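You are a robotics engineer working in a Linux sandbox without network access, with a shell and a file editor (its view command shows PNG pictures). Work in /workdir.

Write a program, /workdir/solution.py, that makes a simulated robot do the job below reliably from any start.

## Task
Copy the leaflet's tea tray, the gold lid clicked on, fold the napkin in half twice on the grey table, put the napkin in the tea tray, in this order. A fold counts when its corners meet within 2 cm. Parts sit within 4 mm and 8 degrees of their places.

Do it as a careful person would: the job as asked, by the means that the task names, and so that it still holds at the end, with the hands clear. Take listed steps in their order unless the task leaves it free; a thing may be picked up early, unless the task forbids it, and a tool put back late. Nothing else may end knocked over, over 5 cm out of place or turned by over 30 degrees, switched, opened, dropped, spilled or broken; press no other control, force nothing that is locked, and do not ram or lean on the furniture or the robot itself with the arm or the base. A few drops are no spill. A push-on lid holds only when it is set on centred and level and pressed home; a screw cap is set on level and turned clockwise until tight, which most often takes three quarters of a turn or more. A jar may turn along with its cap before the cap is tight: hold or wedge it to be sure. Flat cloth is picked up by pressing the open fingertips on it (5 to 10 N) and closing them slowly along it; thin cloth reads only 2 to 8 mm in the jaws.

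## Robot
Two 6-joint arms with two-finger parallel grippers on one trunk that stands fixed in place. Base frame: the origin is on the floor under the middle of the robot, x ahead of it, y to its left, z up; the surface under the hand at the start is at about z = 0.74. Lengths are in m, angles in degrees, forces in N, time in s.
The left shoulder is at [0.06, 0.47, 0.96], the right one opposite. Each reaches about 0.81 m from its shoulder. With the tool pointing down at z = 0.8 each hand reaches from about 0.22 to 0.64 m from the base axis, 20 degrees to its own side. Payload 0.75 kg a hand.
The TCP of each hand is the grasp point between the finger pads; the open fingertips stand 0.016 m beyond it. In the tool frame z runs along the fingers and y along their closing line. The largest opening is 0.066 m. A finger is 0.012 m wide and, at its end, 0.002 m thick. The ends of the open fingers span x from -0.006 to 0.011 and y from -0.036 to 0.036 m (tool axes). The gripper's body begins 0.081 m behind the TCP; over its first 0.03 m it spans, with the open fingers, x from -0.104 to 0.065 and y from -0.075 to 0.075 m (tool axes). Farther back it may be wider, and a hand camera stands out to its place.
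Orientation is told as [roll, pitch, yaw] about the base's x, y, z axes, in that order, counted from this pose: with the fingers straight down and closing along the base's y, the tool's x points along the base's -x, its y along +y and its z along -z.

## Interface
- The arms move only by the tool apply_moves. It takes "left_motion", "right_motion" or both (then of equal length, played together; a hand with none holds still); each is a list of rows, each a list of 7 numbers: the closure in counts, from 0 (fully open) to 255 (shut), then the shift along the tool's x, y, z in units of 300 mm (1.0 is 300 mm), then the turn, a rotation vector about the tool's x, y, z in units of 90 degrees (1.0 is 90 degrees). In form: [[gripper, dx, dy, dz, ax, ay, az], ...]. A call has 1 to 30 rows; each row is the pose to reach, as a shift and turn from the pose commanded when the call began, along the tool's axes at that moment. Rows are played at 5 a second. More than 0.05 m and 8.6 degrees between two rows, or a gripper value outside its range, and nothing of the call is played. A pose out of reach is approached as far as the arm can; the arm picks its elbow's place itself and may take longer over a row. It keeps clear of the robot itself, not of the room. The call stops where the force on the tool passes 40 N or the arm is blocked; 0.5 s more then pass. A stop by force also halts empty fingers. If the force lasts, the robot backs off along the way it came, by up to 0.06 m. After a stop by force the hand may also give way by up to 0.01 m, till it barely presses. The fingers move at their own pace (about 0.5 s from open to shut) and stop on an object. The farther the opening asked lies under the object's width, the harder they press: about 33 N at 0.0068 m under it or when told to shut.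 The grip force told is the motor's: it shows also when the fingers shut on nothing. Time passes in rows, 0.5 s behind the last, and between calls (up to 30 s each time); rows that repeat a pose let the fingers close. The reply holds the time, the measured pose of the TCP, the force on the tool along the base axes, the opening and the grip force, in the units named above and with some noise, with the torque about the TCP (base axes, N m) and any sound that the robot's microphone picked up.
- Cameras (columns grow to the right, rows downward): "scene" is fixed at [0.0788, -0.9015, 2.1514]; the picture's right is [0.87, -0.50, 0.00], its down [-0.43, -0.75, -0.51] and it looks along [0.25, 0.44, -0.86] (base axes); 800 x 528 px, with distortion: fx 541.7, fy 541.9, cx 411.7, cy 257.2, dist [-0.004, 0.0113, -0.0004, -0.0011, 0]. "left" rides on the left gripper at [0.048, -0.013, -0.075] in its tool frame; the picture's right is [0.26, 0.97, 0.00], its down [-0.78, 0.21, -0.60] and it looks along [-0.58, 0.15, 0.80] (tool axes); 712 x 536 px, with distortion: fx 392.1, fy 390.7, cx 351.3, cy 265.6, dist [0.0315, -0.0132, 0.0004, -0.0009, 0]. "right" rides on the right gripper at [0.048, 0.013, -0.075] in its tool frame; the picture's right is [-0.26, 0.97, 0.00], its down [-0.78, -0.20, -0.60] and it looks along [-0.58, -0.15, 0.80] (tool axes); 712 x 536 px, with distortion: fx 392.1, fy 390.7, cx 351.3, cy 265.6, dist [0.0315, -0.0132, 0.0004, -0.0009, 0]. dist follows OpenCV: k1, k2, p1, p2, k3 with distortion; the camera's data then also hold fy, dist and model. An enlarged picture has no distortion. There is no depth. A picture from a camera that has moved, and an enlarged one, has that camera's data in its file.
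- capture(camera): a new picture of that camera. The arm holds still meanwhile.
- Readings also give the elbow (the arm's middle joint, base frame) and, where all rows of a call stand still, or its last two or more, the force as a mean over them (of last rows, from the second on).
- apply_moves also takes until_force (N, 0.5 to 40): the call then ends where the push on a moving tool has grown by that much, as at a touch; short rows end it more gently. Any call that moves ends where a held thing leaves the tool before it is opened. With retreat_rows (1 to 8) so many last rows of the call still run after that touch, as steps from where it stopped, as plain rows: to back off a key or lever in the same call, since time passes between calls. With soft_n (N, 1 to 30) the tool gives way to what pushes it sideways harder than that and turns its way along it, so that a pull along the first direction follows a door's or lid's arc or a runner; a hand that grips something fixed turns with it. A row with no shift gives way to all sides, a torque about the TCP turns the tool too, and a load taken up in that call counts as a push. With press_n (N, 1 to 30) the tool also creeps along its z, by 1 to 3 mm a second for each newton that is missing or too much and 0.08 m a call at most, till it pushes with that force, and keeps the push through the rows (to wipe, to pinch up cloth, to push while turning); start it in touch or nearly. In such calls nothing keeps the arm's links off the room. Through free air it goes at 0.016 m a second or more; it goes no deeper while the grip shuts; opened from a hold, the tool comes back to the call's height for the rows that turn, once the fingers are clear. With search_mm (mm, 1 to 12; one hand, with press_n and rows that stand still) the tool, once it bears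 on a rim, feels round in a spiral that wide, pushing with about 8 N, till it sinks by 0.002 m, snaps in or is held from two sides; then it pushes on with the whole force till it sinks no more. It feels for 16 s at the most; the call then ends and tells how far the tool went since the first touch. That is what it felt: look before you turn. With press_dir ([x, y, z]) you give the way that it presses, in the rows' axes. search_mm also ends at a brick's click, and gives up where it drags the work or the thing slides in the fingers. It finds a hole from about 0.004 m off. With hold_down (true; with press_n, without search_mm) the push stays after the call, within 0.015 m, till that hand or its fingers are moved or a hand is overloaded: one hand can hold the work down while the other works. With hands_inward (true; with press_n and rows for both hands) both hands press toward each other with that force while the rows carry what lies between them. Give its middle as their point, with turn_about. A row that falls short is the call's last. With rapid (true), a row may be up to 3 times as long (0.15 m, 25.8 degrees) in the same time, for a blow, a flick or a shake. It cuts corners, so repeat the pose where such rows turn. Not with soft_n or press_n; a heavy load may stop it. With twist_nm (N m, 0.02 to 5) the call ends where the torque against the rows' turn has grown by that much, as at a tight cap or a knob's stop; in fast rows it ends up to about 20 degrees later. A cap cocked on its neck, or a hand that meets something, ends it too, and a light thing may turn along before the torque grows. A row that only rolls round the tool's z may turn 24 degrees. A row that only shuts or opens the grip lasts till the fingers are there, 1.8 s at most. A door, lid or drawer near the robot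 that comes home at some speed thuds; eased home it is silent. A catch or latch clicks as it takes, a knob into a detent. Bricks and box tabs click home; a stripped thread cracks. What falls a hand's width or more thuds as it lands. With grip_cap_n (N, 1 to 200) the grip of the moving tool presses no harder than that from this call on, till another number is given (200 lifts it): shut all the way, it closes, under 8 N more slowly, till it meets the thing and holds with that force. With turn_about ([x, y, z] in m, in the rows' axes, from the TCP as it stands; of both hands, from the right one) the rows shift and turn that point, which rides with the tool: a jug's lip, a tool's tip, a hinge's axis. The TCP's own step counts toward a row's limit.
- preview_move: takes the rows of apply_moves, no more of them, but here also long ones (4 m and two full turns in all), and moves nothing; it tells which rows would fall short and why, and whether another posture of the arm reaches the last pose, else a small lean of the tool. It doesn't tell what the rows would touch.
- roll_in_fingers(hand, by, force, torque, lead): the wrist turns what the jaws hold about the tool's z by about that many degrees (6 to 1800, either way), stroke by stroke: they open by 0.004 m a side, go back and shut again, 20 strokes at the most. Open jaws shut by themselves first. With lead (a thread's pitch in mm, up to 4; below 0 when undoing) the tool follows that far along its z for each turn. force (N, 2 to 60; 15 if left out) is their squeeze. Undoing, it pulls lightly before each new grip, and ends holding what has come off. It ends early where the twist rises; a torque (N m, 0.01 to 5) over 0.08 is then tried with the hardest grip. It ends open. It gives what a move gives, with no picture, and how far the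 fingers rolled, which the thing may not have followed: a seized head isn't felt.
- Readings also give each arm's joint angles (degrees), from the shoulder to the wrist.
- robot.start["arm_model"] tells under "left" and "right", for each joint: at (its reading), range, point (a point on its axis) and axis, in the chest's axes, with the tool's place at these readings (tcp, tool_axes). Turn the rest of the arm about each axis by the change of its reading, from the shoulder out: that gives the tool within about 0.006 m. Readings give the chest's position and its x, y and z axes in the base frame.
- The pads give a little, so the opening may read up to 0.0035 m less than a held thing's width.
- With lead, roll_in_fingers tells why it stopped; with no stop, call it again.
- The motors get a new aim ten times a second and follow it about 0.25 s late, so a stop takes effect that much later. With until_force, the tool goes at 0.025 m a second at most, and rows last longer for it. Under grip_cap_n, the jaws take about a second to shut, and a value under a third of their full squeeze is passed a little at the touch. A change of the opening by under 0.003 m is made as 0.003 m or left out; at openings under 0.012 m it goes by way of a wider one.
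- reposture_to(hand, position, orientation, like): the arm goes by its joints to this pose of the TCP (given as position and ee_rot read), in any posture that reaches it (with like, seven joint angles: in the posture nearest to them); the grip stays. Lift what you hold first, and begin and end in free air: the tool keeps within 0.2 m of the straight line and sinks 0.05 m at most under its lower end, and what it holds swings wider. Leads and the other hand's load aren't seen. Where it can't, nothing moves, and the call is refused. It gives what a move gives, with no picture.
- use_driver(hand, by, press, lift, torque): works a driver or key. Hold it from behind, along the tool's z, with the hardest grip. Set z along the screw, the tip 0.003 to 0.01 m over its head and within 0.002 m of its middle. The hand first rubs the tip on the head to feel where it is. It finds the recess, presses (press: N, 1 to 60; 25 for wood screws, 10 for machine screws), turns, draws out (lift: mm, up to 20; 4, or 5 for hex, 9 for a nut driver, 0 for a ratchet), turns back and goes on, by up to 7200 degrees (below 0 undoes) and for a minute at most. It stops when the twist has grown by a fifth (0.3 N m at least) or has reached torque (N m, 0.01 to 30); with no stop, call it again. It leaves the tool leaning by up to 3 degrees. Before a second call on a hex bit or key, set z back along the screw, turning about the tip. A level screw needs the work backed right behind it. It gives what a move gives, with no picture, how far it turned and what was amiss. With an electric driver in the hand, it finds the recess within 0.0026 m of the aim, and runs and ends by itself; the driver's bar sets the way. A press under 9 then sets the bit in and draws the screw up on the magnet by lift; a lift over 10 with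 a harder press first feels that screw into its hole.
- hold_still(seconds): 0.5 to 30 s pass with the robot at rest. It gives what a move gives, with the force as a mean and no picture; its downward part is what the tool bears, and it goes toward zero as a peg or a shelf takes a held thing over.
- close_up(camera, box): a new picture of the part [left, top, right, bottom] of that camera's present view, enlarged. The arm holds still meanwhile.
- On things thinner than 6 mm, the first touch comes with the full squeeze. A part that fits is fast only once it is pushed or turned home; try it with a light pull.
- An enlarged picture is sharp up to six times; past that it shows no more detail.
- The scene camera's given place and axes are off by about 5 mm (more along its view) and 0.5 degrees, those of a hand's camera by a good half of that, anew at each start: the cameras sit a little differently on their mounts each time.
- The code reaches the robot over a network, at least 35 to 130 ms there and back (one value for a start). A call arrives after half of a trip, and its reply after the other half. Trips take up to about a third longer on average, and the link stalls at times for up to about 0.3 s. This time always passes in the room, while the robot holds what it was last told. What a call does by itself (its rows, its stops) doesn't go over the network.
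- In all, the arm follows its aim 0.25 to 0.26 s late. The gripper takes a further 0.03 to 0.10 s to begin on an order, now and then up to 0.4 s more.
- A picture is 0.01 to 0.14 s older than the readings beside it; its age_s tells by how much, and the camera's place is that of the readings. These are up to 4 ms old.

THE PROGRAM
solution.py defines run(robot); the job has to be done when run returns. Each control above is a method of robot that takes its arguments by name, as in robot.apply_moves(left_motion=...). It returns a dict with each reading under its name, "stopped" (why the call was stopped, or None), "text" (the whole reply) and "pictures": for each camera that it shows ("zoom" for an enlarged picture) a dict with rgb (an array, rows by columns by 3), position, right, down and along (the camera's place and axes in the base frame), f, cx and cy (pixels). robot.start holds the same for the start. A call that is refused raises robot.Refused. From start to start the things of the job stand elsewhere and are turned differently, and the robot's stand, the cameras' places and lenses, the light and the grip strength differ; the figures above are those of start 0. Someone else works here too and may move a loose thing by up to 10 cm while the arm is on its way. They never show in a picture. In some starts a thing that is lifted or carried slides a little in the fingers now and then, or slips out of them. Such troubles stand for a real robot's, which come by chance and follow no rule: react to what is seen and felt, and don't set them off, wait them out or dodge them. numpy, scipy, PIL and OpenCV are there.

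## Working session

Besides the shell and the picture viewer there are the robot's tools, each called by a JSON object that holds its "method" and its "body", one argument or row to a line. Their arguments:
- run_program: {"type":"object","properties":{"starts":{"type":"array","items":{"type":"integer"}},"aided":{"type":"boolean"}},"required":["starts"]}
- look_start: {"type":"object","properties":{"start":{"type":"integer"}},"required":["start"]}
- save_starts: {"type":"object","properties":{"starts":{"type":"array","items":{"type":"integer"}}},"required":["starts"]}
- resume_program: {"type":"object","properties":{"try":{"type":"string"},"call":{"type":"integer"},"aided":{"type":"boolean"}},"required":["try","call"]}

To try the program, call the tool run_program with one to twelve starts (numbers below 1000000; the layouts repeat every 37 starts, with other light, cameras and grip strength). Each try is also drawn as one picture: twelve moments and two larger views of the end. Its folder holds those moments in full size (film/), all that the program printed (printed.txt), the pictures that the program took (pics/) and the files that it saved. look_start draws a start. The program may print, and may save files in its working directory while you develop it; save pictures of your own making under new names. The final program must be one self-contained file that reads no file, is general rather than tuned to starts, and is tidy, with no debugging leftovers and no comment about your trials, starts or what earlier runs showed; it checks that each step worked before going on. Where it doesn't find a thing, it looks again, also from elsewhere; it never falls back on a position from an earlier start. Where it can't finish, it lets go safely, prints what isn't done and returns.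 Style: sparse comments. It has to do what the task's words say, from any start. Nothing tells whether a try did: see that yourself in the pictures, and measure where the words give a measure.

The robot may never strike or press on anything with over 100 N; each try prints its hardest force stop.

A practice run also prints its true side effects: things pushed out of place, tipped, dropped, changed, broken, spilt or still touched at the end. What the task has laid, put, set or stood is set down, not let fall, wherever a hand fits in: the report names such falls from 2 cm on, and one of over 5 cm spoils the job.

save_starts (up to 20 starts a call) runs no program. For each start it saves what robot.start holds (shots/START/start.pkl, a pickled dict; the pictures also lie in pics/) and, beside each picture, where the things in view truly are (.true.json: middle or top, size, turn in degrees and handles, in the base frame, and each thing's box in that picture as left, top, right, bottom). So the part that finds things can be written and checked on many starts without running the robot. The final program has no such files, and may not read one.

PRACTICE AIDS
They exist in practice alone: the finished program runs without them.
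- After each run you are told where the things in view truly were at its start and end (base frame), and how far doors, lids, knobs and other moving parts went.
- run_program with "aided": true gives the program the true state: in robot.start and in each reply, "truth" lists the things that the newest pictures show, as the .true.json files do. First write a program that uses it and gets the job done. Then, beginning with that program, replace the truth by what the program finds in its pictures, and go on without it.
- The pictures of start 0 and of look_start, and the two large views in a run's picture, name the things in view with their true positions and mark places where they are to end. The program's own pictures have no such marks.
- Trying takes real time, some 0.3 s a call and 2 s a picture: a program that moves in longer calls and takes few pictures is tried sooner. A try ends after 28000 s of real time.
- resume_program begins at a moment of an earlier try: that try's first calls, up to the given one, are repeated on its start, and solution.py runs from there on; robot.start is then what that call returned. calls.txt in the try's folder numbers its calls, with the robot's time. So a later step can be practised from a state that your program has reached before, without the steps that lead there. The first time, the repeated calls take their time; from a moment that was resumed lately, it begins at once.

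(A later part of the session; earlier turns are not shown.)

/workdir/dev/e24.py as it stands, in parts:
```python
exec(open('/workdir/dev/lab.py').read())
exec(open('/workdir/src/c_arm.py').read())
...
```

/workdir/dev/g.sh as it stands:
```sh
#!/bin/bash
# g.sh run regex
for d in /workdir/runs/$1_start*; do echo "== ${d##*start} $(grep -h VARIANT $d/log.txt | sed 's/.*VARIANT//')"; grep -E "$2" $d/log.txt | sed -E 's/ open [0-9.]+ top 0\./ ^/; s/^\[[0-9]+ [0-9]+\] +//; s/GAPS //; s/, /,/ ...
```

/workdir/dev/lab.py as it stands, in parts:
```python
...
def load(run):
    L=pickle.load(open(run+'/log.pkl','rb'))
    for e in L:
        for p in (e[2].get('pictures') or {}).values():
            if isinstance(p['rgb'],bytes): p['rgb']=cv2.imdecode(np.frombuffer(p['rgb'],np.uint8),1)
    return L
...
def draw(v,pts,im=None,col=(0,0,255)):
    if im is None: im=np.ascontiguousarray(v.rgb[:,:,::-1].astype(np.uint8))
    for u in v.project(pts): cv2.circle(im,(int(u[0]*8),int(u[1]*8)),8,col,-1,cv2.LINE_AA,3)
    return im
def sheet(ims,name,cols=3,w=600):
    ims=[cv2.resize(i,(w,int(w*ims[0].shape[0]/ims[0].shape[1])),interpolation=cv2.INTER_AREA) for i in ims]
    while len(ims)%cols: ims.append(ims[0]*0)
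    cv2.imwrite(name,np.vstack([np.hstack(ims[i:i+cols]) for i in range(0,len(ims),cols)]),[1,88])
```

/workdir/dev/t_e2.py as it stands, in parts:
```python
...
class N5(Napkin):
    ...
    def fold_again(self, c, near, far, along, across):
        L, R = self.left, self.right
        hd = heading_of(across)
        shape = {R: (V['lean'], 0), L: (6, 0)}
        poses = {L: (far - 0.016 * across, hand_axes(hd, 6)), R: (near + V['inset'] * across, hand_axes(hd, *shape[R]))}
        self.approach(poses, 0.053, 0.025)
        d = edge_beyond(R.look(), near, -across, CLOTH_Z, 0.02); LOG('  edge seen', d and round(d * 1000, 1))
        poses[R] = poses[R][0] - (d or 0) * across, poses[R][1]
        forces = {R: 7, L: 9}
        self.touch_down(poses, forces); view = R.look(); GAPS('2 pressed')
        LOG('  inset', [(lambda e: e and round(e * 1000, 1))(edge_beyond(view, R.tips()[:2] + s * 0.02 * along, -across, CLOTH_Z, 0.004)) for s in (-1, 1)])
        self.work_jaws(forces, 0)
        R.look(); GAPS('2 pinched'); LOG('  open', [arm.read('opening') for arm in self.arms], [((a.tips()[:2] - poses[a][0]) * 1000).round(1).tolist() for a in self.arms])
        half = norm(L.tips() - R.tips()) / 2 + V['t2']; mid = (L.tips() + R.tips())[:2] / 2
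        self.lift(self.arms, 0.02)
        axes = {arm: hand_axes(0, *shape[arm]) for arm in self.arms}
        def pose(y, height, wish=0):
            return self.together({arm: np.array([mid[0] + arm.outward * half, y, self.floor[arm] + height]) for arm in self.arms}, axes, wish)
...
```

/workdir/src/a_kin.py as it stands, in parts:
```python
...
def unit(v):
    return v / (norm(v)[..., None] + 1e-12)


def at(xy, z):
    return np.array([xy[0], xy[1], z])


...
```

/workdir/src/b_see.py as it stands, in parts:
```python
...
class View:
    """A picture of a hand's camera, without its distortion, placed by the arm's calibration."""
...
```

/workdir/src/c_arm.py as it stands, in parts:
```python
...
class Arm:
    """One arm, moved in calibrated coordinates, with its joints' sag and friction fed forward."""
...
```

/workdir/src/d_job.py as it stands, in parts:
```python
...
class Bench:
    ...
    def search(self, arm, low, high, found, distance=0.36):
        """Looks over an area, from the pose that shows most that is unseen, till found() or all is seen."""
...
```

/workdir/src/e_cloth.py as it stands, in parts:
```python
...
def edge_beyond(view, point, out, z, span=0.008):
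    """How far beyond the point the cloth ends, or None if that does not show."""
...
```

View /workdir/dev/n070.jpg

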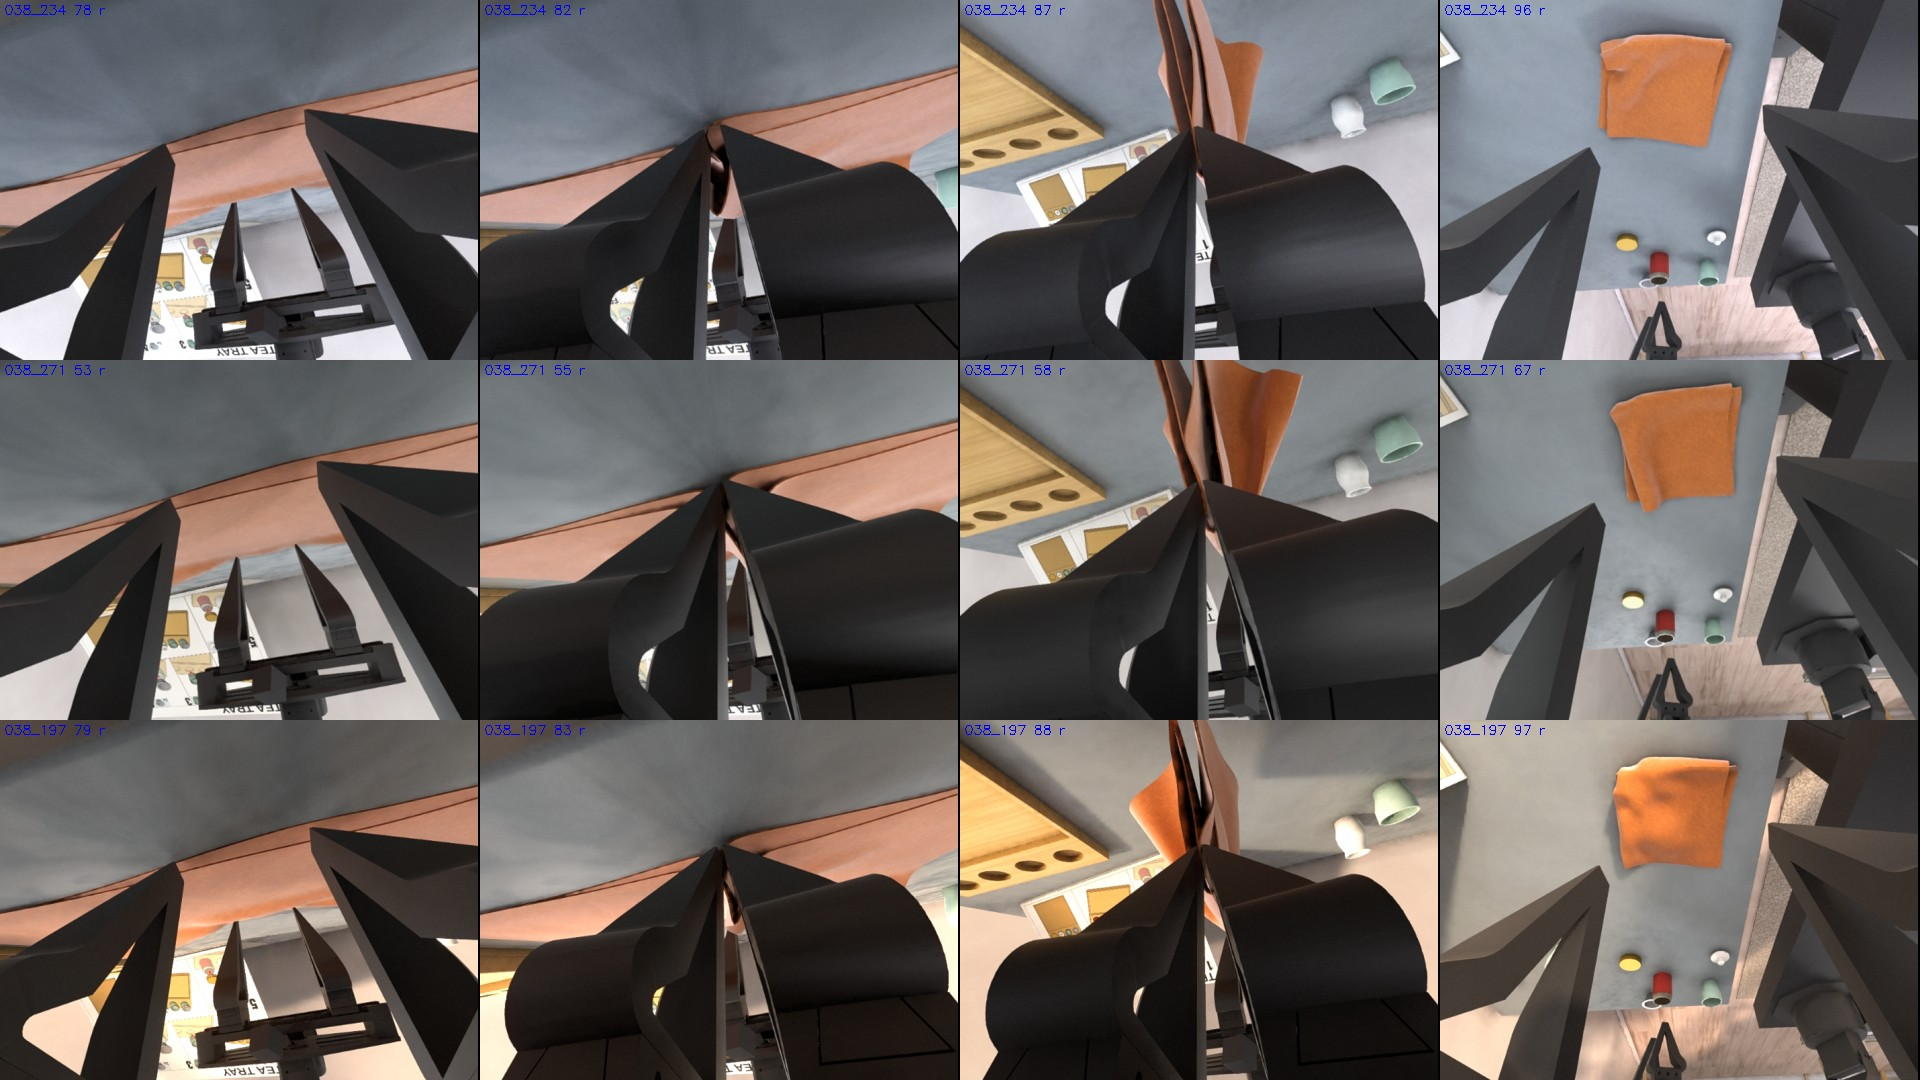

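```bash
cd /workdir && dev/g.sh 038 "edge seen|inset|  open|bulge|2 hang0|FOLD 1" 130 | cut -c1-130 | grep -v length | awk '/^==/{p=($2==197||$2==234||$2==271||$2==308||$2==86||$2==419)} p'
```

```text
== 197  {'s': 0.008, 'lean': 40, 'inset': 0.0075, 't2': 0.001, 'tilt1': 0.0, 'mode': 'low', 'extra': 0.009}
VARIANT {'s': 0.008,'lean': 40,'inset': 0.0075,'t2': 0.001,'tilt1': 0,'mode': 'low','extra': 0.009}
bulge 9 crease 7 width 168 skew -6
FOLD 1 [[3,-7,-1],[6,-8,0],[-11,-343,-1],[-8,-344,0]] ^755
bulge 6 crease 8 width 166 skew -5
edge seen 3.4
inset [np.float64(6.6),np.float64(10.2)]
open [0.0068,0.0019] [[0.9,-1.8],[1.4,7.2]]
2 hang0 [[6,-4,2],[-13,4,-2],[31,-22,3],[12,-14,-1]] ^95
open [0.0019,0.0019] 0
== 234  {'s': 0.008, 'lean': 40, 'inset': 0.0075, 't2': 0.004, 'tilt1': 0.0, 'mode': 'hang', 'extra': 0.006}
VARIANT {'s': 0.008,'lean': 40,'inset': 0.0075,'t2': 0.004,'tilt1': 0,'mode': 'hang','extra': 0.006}
bulge 3 crease 5 width 168 skew -6
FOLD 1 [[5,-7,0],[6,-7,0],[-9,-344,0],[-8,-344,0]] ^754
bulge 7.1 crease 6.3 width 168 skew -5.6
edge seen 3.8
inset [np.float64(6.8),np.float64(9.8)]
open [0.0072,0.006] [[1.8,-1],[0.9,5.7]]
2 hang0 [[-2,-2,1],[1,0,-1],[7,-18,1],[10,-16,-1]] ^949
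open [0.0019,0.0017] 0
== 271  {'s': 0.0, 'lean': 40, 'inset': 0.0075, 't2': 0.001, 'tilt1': 0.0, 'mode': 'low', 'extra': 0.006}
VARIANT {'s': 0,'lean': 40,'inset': 0.0075,'t2': 0.001,'tilt1': 0,'mode': 'low','extra': 0.006}
bulge 6.9 crease 6.8 width 168 skew -6
FOLD 1 [[7,-6,0],[5,-6,0],[-17,-343,0],[-19,-343,0]] ^755
edge seen 3.8
inset [np.float64(7.4),np.float64(9.8)]
open [0.0059,0.0017] [[0.2,-0.8],[0.8,1.7]]
2 hang0 [[4,-1,1],[-6,1,-1],[15,-40,-1],[5,-38,-3]] ^947
open [0.0017,0.0017] 0
== 308  {'s': 0.0, 'lean': 40, 'inset': 0.0075, 't2': 0.004, 'tilt1': 0.0, 'mode': 'hang', 'extra': 0.006}
VARIANT {'s': 0,'lean': 40,'inset': 0.0075,'t2': 0.004,'tilt1': 0,'mode': 'hang','extra': 0.006}
bulge 9 crease 8 width 168 skew -5.3
FOLD 1 [[4,-7,0],[4,-7,0],[-8,-343,0],[-8,-343,0]] ^755
edge seen 2.2
inset [np.float64(-0.2),np.float64(2.6)]
open [0.0047,0] [[-1.2,-0.6],[-0.7,-2.7]]
2 hang0 [[-4,3,-1],[39,-35,0],[-46,-51,-1],[-3,-89,0]] ^946
open [0.0018,0] 0
== 419  {'s': 0.0, 'lean': 33, 'inset': 0.01, 't2': 0.004, 'tilt1': -0.02, 'mode': 'low', 'extra': 0.006}
VARIANT {'s': 0,'lean': 33,'inset': 0.01,'t2': 0.004,'tilt1': -0.02,'mode': 'low','extra': 0.006}
bulge 9.2 crease 4 width 168 skew -6.8
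FOLD 1 [[4,-8,-1],[3,-5,0],[20,-342,2],[19,-339,3]] ^758
edge seen 3
inset [np.float64(9),np.float64(11.4)]
open [0.0067,0.0043] [[1,-0.3],[2.4,1.5]]
2 hang0 [[3,-1,-5],[-13,1,-6],[7,-26,1],[-9,-24,0]] ^948
open [0.0017,0.0022] -1
== 86  {'s': 0.008, 'lean': 33, 'inset': 0.01, 't2': 0.004, 'tilt1': 0.0, 'mode': 'hang', 'extra': 0.006}
VARIANT {'s': 0.008,'lean': 33,'inset': 0.01,'t2': 0.004,'tilt1': 0,'mode': 'hang','extra': 0.006}
bulge 9 crease 7.2 width 170 skew -6.6
FOLD 1 [[4,-7,0],[3,-6,0],[-13,-344,0],[-14,-343,0]] ^756
bulge 6.1 crease 8 width 166 skew -7.6
edge seen 2.6
inset [np.float64(11),np.float64(12.2)]
open [0.0054,0.0044] [[1,-2],[1.6,1.9]]
2 hang0 [[10,0,0],[2,4,-7],[3,-17,5],[-5,-13,-2]] ^945
open [0.0017,0.0037] 0
```

```bash
cd /workdir && cat dev/lab.py; sed -n 1,200p dev/mock.py
```

```text
import pickle,json,glob,time,sys
import numpy as np, cv2
np.set_printoptions(precision=2,suppress=True,linewidth=200)
def LOG(*a): print(*a)
for f in sorted(glob.glob('/workdir/src/[a-e]_*.py')): exec(compile(open(f).read(),f,'exec'))
NAMES={'small tea cup':CUP,'honey pot':POT,'honey pot lid':POT_LID,'tea caddy':CADDY,'caddy lid':GOLD_LID,'tea strainer':STRAINER}
def load(run):
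    L=pickle.load(open(run+'/log.pkl','rb'))
    for e in L:
        for p in (e[2].get('pictures') or {}).values():
            if isinstance(p['rgb'],bytes): p['rgb']=cv2.imdecode(np.frombuffer(p['rgb'],np.uint8),1)
    return L
def true_things(s):
    T={}
    for c in ('scene','right','left'):
        for t in json.load(open(f'/workdir/shots/{s%37}/pics/000_{c}.true.json'))['things']:
            T[(t['name'],tuple(t.get('centre',[0])) if 'cup' in t['name'] else 0)]=t
    return list(T.values())
def draw(v,pts,im=None,col=(0,0,255)):
    if im is None: im=np.ascontiguousarray(v.rgb[:,:,::-1].astype(np.uint8))
    for u in v.project(pts): cv2.circle(im,(int(u[0]*8),int(u[1]*8)),8,col,-1,cv2.LINE_AA,3)
    return im
def sheet(ims,name,cols=3,w=600):
    ims=[cv2.resize(i,(w,int(w*ims[0].shape[0]/ims[0].shape[1])),interpolation=cv2.INTER_AREA) for i in ims]
    while len(ims)%cols: ims.append(ims[0]*0)
    cv2.imwrite(name,np.vstack([np.hstack(ims[i:i+cols]) for i in range(0,len(ims),cols)]),[1,88])
class Mock:
    class Refused(Exception): pass
    COL={CUP:((165,205,180),(70,88,78)),POT:((225,225,220),(75,72,68)),CADDY:((170,50,45),(62,51,38)),GOLD_LID:((150,120,45),(180,145,62)),POT_LID:((225,225,222),(232,232,230)),STRAINER:((172,168,170),(120,118,121))}
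    def __init__(s,n,hook=None):
        d=pickle.load(open(f'/workdir/shots/{n}/start.pkl','rb')); s.rng=np.random.default_rng(n); s.t=0; s.hook=hook; s.n=0
        s.start=d; s.arm={h:Arm(s,d,h) for h in('left','right')}; s.q={h:a.joints() for h,a in s.arm.items()}; s.cmd={h:forward(h,q+joint_slack(q)[0]) for h,q in s.q.items()}
        s.bias={h:s.rng.normal(size=6)*np.radians([.3,.3,.3,1.5,1.5,1.5]) for h in s.q}; s.op={h:.066 for h in s.q}; s.held={h:None for h in s.q}; s.parts=[]
        for t in true_things(n):
            if t['name'] in NAMES: s.parts.append([NAMES[t['name']],at(t['centre'],.74),np.eye(3)])
            if t['name']=='napkin': s.nap=np.array(t['corners'])
            if t['name']=='grey table': s.table=np.array(t['top']); s.tray=at(s.table[:2]+[-.145,-.345],.74)
        if len(s.parts)<7: s.parts.append([next(k for k in PARTS if sum(p[0] is k for p in s.parts)<PARTS.count(k)),np.array([.55,.42,.74]),np.eye(3)])
        s.truth=[dict(name='napkin',corners=s.nap.tolist())]
        s.start=dict(s.reply(),pictures={h:s.pic(h) for h in s.q},truth=s.truth)
    def tool(s,h): return forward(h,s.q[h]+s.bias[h])
    def reply(s,stopped=None):
        r=dict(stopped=stopped,text='',time=s.t)
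        for h,q in s.q.items():
            p,R=forward(h,q); r.update({h+'_position':p.round(4).tolist(),h+'_ee_rot':Rotation.from_matrix(R@DOWN_AXES).as_euler('xyz',degrees=True).round(1).tolist(),h+'_opening':s.op[h],h+'_finger_force':0,h+'_wrist_force':[0,0,0],h+'_joint angles':[0]*7})
        return r
    def floor(s,P):
        k,p,R=P; z=.74; o=p[:2]-s.tray[:2]
        if np.all(abs(o)<TRAY_HALF):
            z=.746 if (np.all(o>BASIN[0]) and np.all(o<BASIN[1])) or min(norm(SOCKETS[:,:2]-o))<.003 else .758
        for Q in s.parts:
            if Q is not P and norm((Q[1]-p)[:2])<.02 and Q[1][2]<p[2]: z=max(z,Q[1][2]+{STRAINER:.028,POT_LID:.068,GOLD_LID:.056}.get(k,.05))
        return z-(body_points(k)@R.T)[:,2].min()
    def go(s,h,pose):
        if s.arm[h].span(*pose)>.6065: print('MOCK out of reach',h,s.n)
        a=inverse(h,*pose); sag,band=joint_slack(s.q[h]); s.q[h]=np.clip(s.q[h],a-sag-band,a-sag+band); s.cmd[h]=pose
        if s.held[h]:
            P,loc=s.held[h]; P[1:]=compose(s.tool(h),loc); dz=s.floor(P)-P[1][2]
            if dz>0: p,R=forward(h,s.q[h]); s.q[h]=inverse(h,p+dz*UP,R); P[1:]=compose(s.tool(h),loc)
        t=s.tool(h); pts=t[0]+hand_points(s.op[h])@t[1].T
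        if pts[:,2].min()<.741:
            p,R=forward(h,s.q[h]); s.q[h]=inverse(h,p+(.741-pts[:,2].min())*UP,R); t=s.tool(h); pts=t[0]+hand_points(s.op[h])@t[1].T
            if hand_points(s.op[h])[np.argmin(pts[:,2]),2]<.014: print('MOCK table hit',h,s.n)
        for P in s.parts:
            if not(s.held[h] and s.held[h][0] is P) and P[0].depth(P[1],P[2][:,2],pts).max()>.0015: print('MOCK hit',P[0].name,h,s.n)
    def drop(s,h):
        P=s.held[h][0]; s.held[h]=None; P[2]=axes_about(P[2][:,2]*(abs(P[2][2,2])>.9)*[0,0,1]+P[2][:,2]*[1,1,0]*(abs(P[2][2,2])<=.9)) if 0 else P[2]; P[1][2]=s.floor(P)
    def grip(s,h,g):
        want=.066*(1-g/255); t=s.tool(h)
        if s.held[h]:
            if want>s.op[h]+.002: s.drop(h); s.op[h]=want
            return
        for w in np.arange(s.op[h],want,-.0005):
            pts=t[0]+np.array([(.003,w/2*sg,z) for sg in(1,-1) for z in np.arange(0,.0151,.001)])@t[1].T
            for P in s.parts:
                if P[0].depth(P[1],P[2][:,2],pts).max()>0:
                    loc=relative(t,(P[1],P[2])); c=relative(t,(P[1]+P[2][:,2]*P[0].height/2,P[2]))[0][1]; loc[0][1]-=c; s.held[h]=(P,loc); s.op[h]=w-2*abs(c); return
        s.op[h]=want
    def apply_moves(s,**kw):
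        s.n+=1; stop=None
        for h in s.q:
            rows=kw.get(h+'_motion')
            if rows is None: continue
            assert 1<=len(rows)<=30; base=s.cmd[h]; last=base
            for r in rows:
                assert len(r)==7 and all(type(x) in(float,int) for x in r),r
                pose=compose(base,(np.array(r[1:4])*.3,turn(np.array(r[4:])*np.pi/2))); d=relative(last,pose); last=pose
                if norm(d[0])>.05*(3 if kw.get('rapid') else 1) or norm(turn_vector(d[1]))>np.radians(8.6)*(3 if kw.get('rapid') else 1): raise s.Refused('row too far')
                s.go(h,pose); s.grip(h,r[0])
                stop=s.hook and s.hook(s,h)
                if stop: break
            s.t+=len(rows)*.2+.6
        return s.reply(stop)
    def reposture_to(s,hand,position,orientation,like):
        s.go(hand,(np.array(position),Rotation.from_euler('xyz',orientation,degrees=True).as_matrix()@DOWN_AXES)); s.t+=1; return s.reply()
    def hold_still(s,seconds): s.t+=seconds; return s.reply()
    def pic(s,h):
        t=s.tool(h); eye,A=compose(t,s.arm[h].camera); im=np.zeros((536,712,3),np.uint8); im[:]=(190,170,160)
        def poly(P,c):
            L=(np.array(P)-eye)@A; out=[]
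            for a,b in zip(L,np.roll(L,-1,0)):
                if a[2]>.01: out.append(a)
                if (a[2]>.01)!=(b[2]>.01): out.append(a+(b-a)*(.01-a[2])/(b[2]-a[2]))
            if len(out)>2: L=np.array(out); cv2.fillPoly(im,[np.round((L[:,:2]/L[:,2:]*392+[351,265])*16).astype(np.int32)],tuple(map(float,c)),cv2.LINE_AA,4)
        box=lambda c,lo,hi,z:np.c_[box_corners(lo,hi)+c[:2],[z]*4]
        a=np.linspace(0,2*np.pi,40,endpoint=False); C=np.c_[np.cos(a),np.sin(a),0*a]
        poly(box(s.table,(-.34,-.59),(.34,.59),.74),(145,150,150)); poly(s.nap,(225,130,60))
        for z in np.arange(.74,.7581,.003): poly(box(s.tray,-TRAY_HALF,TRAY_HALF,z),(235,200,120))
        poly(box(s.tray,*BASIN,.758),(190,150,80))
        for x,y,r in SOCKETS: poly(s.tray+[x,y,.018]+r*C,(170,130,70))
        L=[]
        for k,p,R in s.parts:
            for z in np.r_[np.arange(0,k.height,.001),k.height]:
                if p[2]+z<.758 and abs(p[1]-s.tray[1])<.15 and p[0]>s.tray[0]+.07: continue
                c=np.array(s.COL[k][0])*(1 if z>k.height-.0015 or k is POT_LID else .85)
                if k is CADDY and z>.056: c=(170,170,160)
                L.append((-abs((eye-p)@R[:,2]-z)-10*(eye[2]-p[2]),p+(C*k.radius_at(z)+z*UP)@R.T,c))
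            if (eye-p)@R[:,2]>k.height and k is not POT_LID: L.append((-abs((eye-p)@R[:,2]-k.height)+1e-4-10*(eye[2]-p[2]),p+(C*(k.rings[1][0] if k is not GOLD_LID else .025)+k.height*UP)@R.T,s.COL[k][1]))
        for _,P,c in sorted(L,key=lambda l:l[0]): poly(P,c)
        F=np.array([[-1.23,-.1,15],[8.55,-.1,15],[8.55,2.27,15],[15.73,17.03,-20],[21,29,-40],[5,45,-60],[-28.2,7.4,-60]])/1000
        for sg in(1,-1): poly(t[0]+((F+[0,s.op[h]/2,0])*[1,sg,1])@t[1].T,(45,45,45))
        return dict(rgb=np.clip(cv2.GaussianBlur(im,(0,0),.7)+s.rng.normal(size=im.shape)*1.5,0,255).astype(np.uint8),f=392.,cx=351.,cy=265.)
    def capture(s,camera):
        s.n+=1; p=s.pic(camera); cv2.imwrite('/tmp/mock/%03d.jpg'%s.n,p['rgb'][:,:,::-1]); return dict(stopped=None,text='',pictures={camera:p})
```

```bash
cd /workdir && cat >> dev/lab.py <<'E'
class FA:
    def __init__(s,side,entry):
        s.side=side; s.bias,s.camera,s.grey,_=entry[2]['arms'][side]; s.readings=entry[3]; s.greys=[]; s.held=None
    read=Arm.read; joints=Arm.joints; pose=Arm.pose; tips=Arm.tips
def view_at(L,n):
    e=[e for e in L if e[0]=='capture' and e[2]['n']==n][0]; side=e[1]['camera']; return View(e[2]['pictures'][side],FA(side,e))
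def call_of(run,tag):
    import re
    return [int(l[1:].split()[0]) for l in open(run+'/log.txt') if re.search(tag,l)]
E
cat > dev/e26.py <<'E'
exec(open('/workdir/dev/lab.py').read())
ims=[]
for s in (197,234,271,308,86,419,12,49):
    run=f'runs/038_start{s}'; L=load(run); v=view_at(L,call_of(run,'2 pressed')[0])
    p,ax=v.tool; out=unit(ax[:2,0]); res=[]
    im=np.ascontiguousarray(v.rgb[:,:,::-1].astype(np.uint8))
    for sg in(-1,1):
        c=p+ax@[.0086,sg*(v.opening/2+.001),.015]
        e=edge_beyond(v,c[:2],out,c[2],.006); res.append((round(c[2]*1000,1),e and round(e*1000,1)))
        im=draw(v,np.array([c,c+at(out,0)*(e or 0)]),im)
    print(s,res,'eye h',round((v.eye[2]-c[2])*1000)); ims.append(cv2.resize(im[130:290,180:540],None,fx=2.6,fy=2.6,interpolation=cv2.INTER_CUBIC))
sheet(ims,'dev/n071.jpg',2,936)
E
python dev/e26.py
```

```text
197 [(np.float64(740.9), np.float64(0.2)), (np.float64(741.6), np.float64(5.0))] eye h 43
234 [(np.float64(741.0), np.float64(0.2)), (np.float64(741.6), np.float64(4.6))] eye h 41
271 [(np.float64(741.4), None), (np.float64(741.7), np.float64(4.6))] eye h 40
308 [(np.float64(741.8), np.float64(-4.6)), (np.float64(742.1), np.float64(-1.4))] eye h 44
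86 [(np.float64(742.3), np.float64(6.2)), (np.float64(742.4), np.float64(7.8))] eye h 57
419 [(np.float64(742.6), np.float64(4.6)), (np.float64(743.0), np.float64(8.2))] eye h 57
12 [(np.float64(741.9), np.float64(3.8)), (np.float64(742.1), np.float64(8.2))] eye h 54
49 [(np.float64(748.4), np.float64(9.4)), (np.float64(748.9), np.float64(14.2))] eye h 51
```

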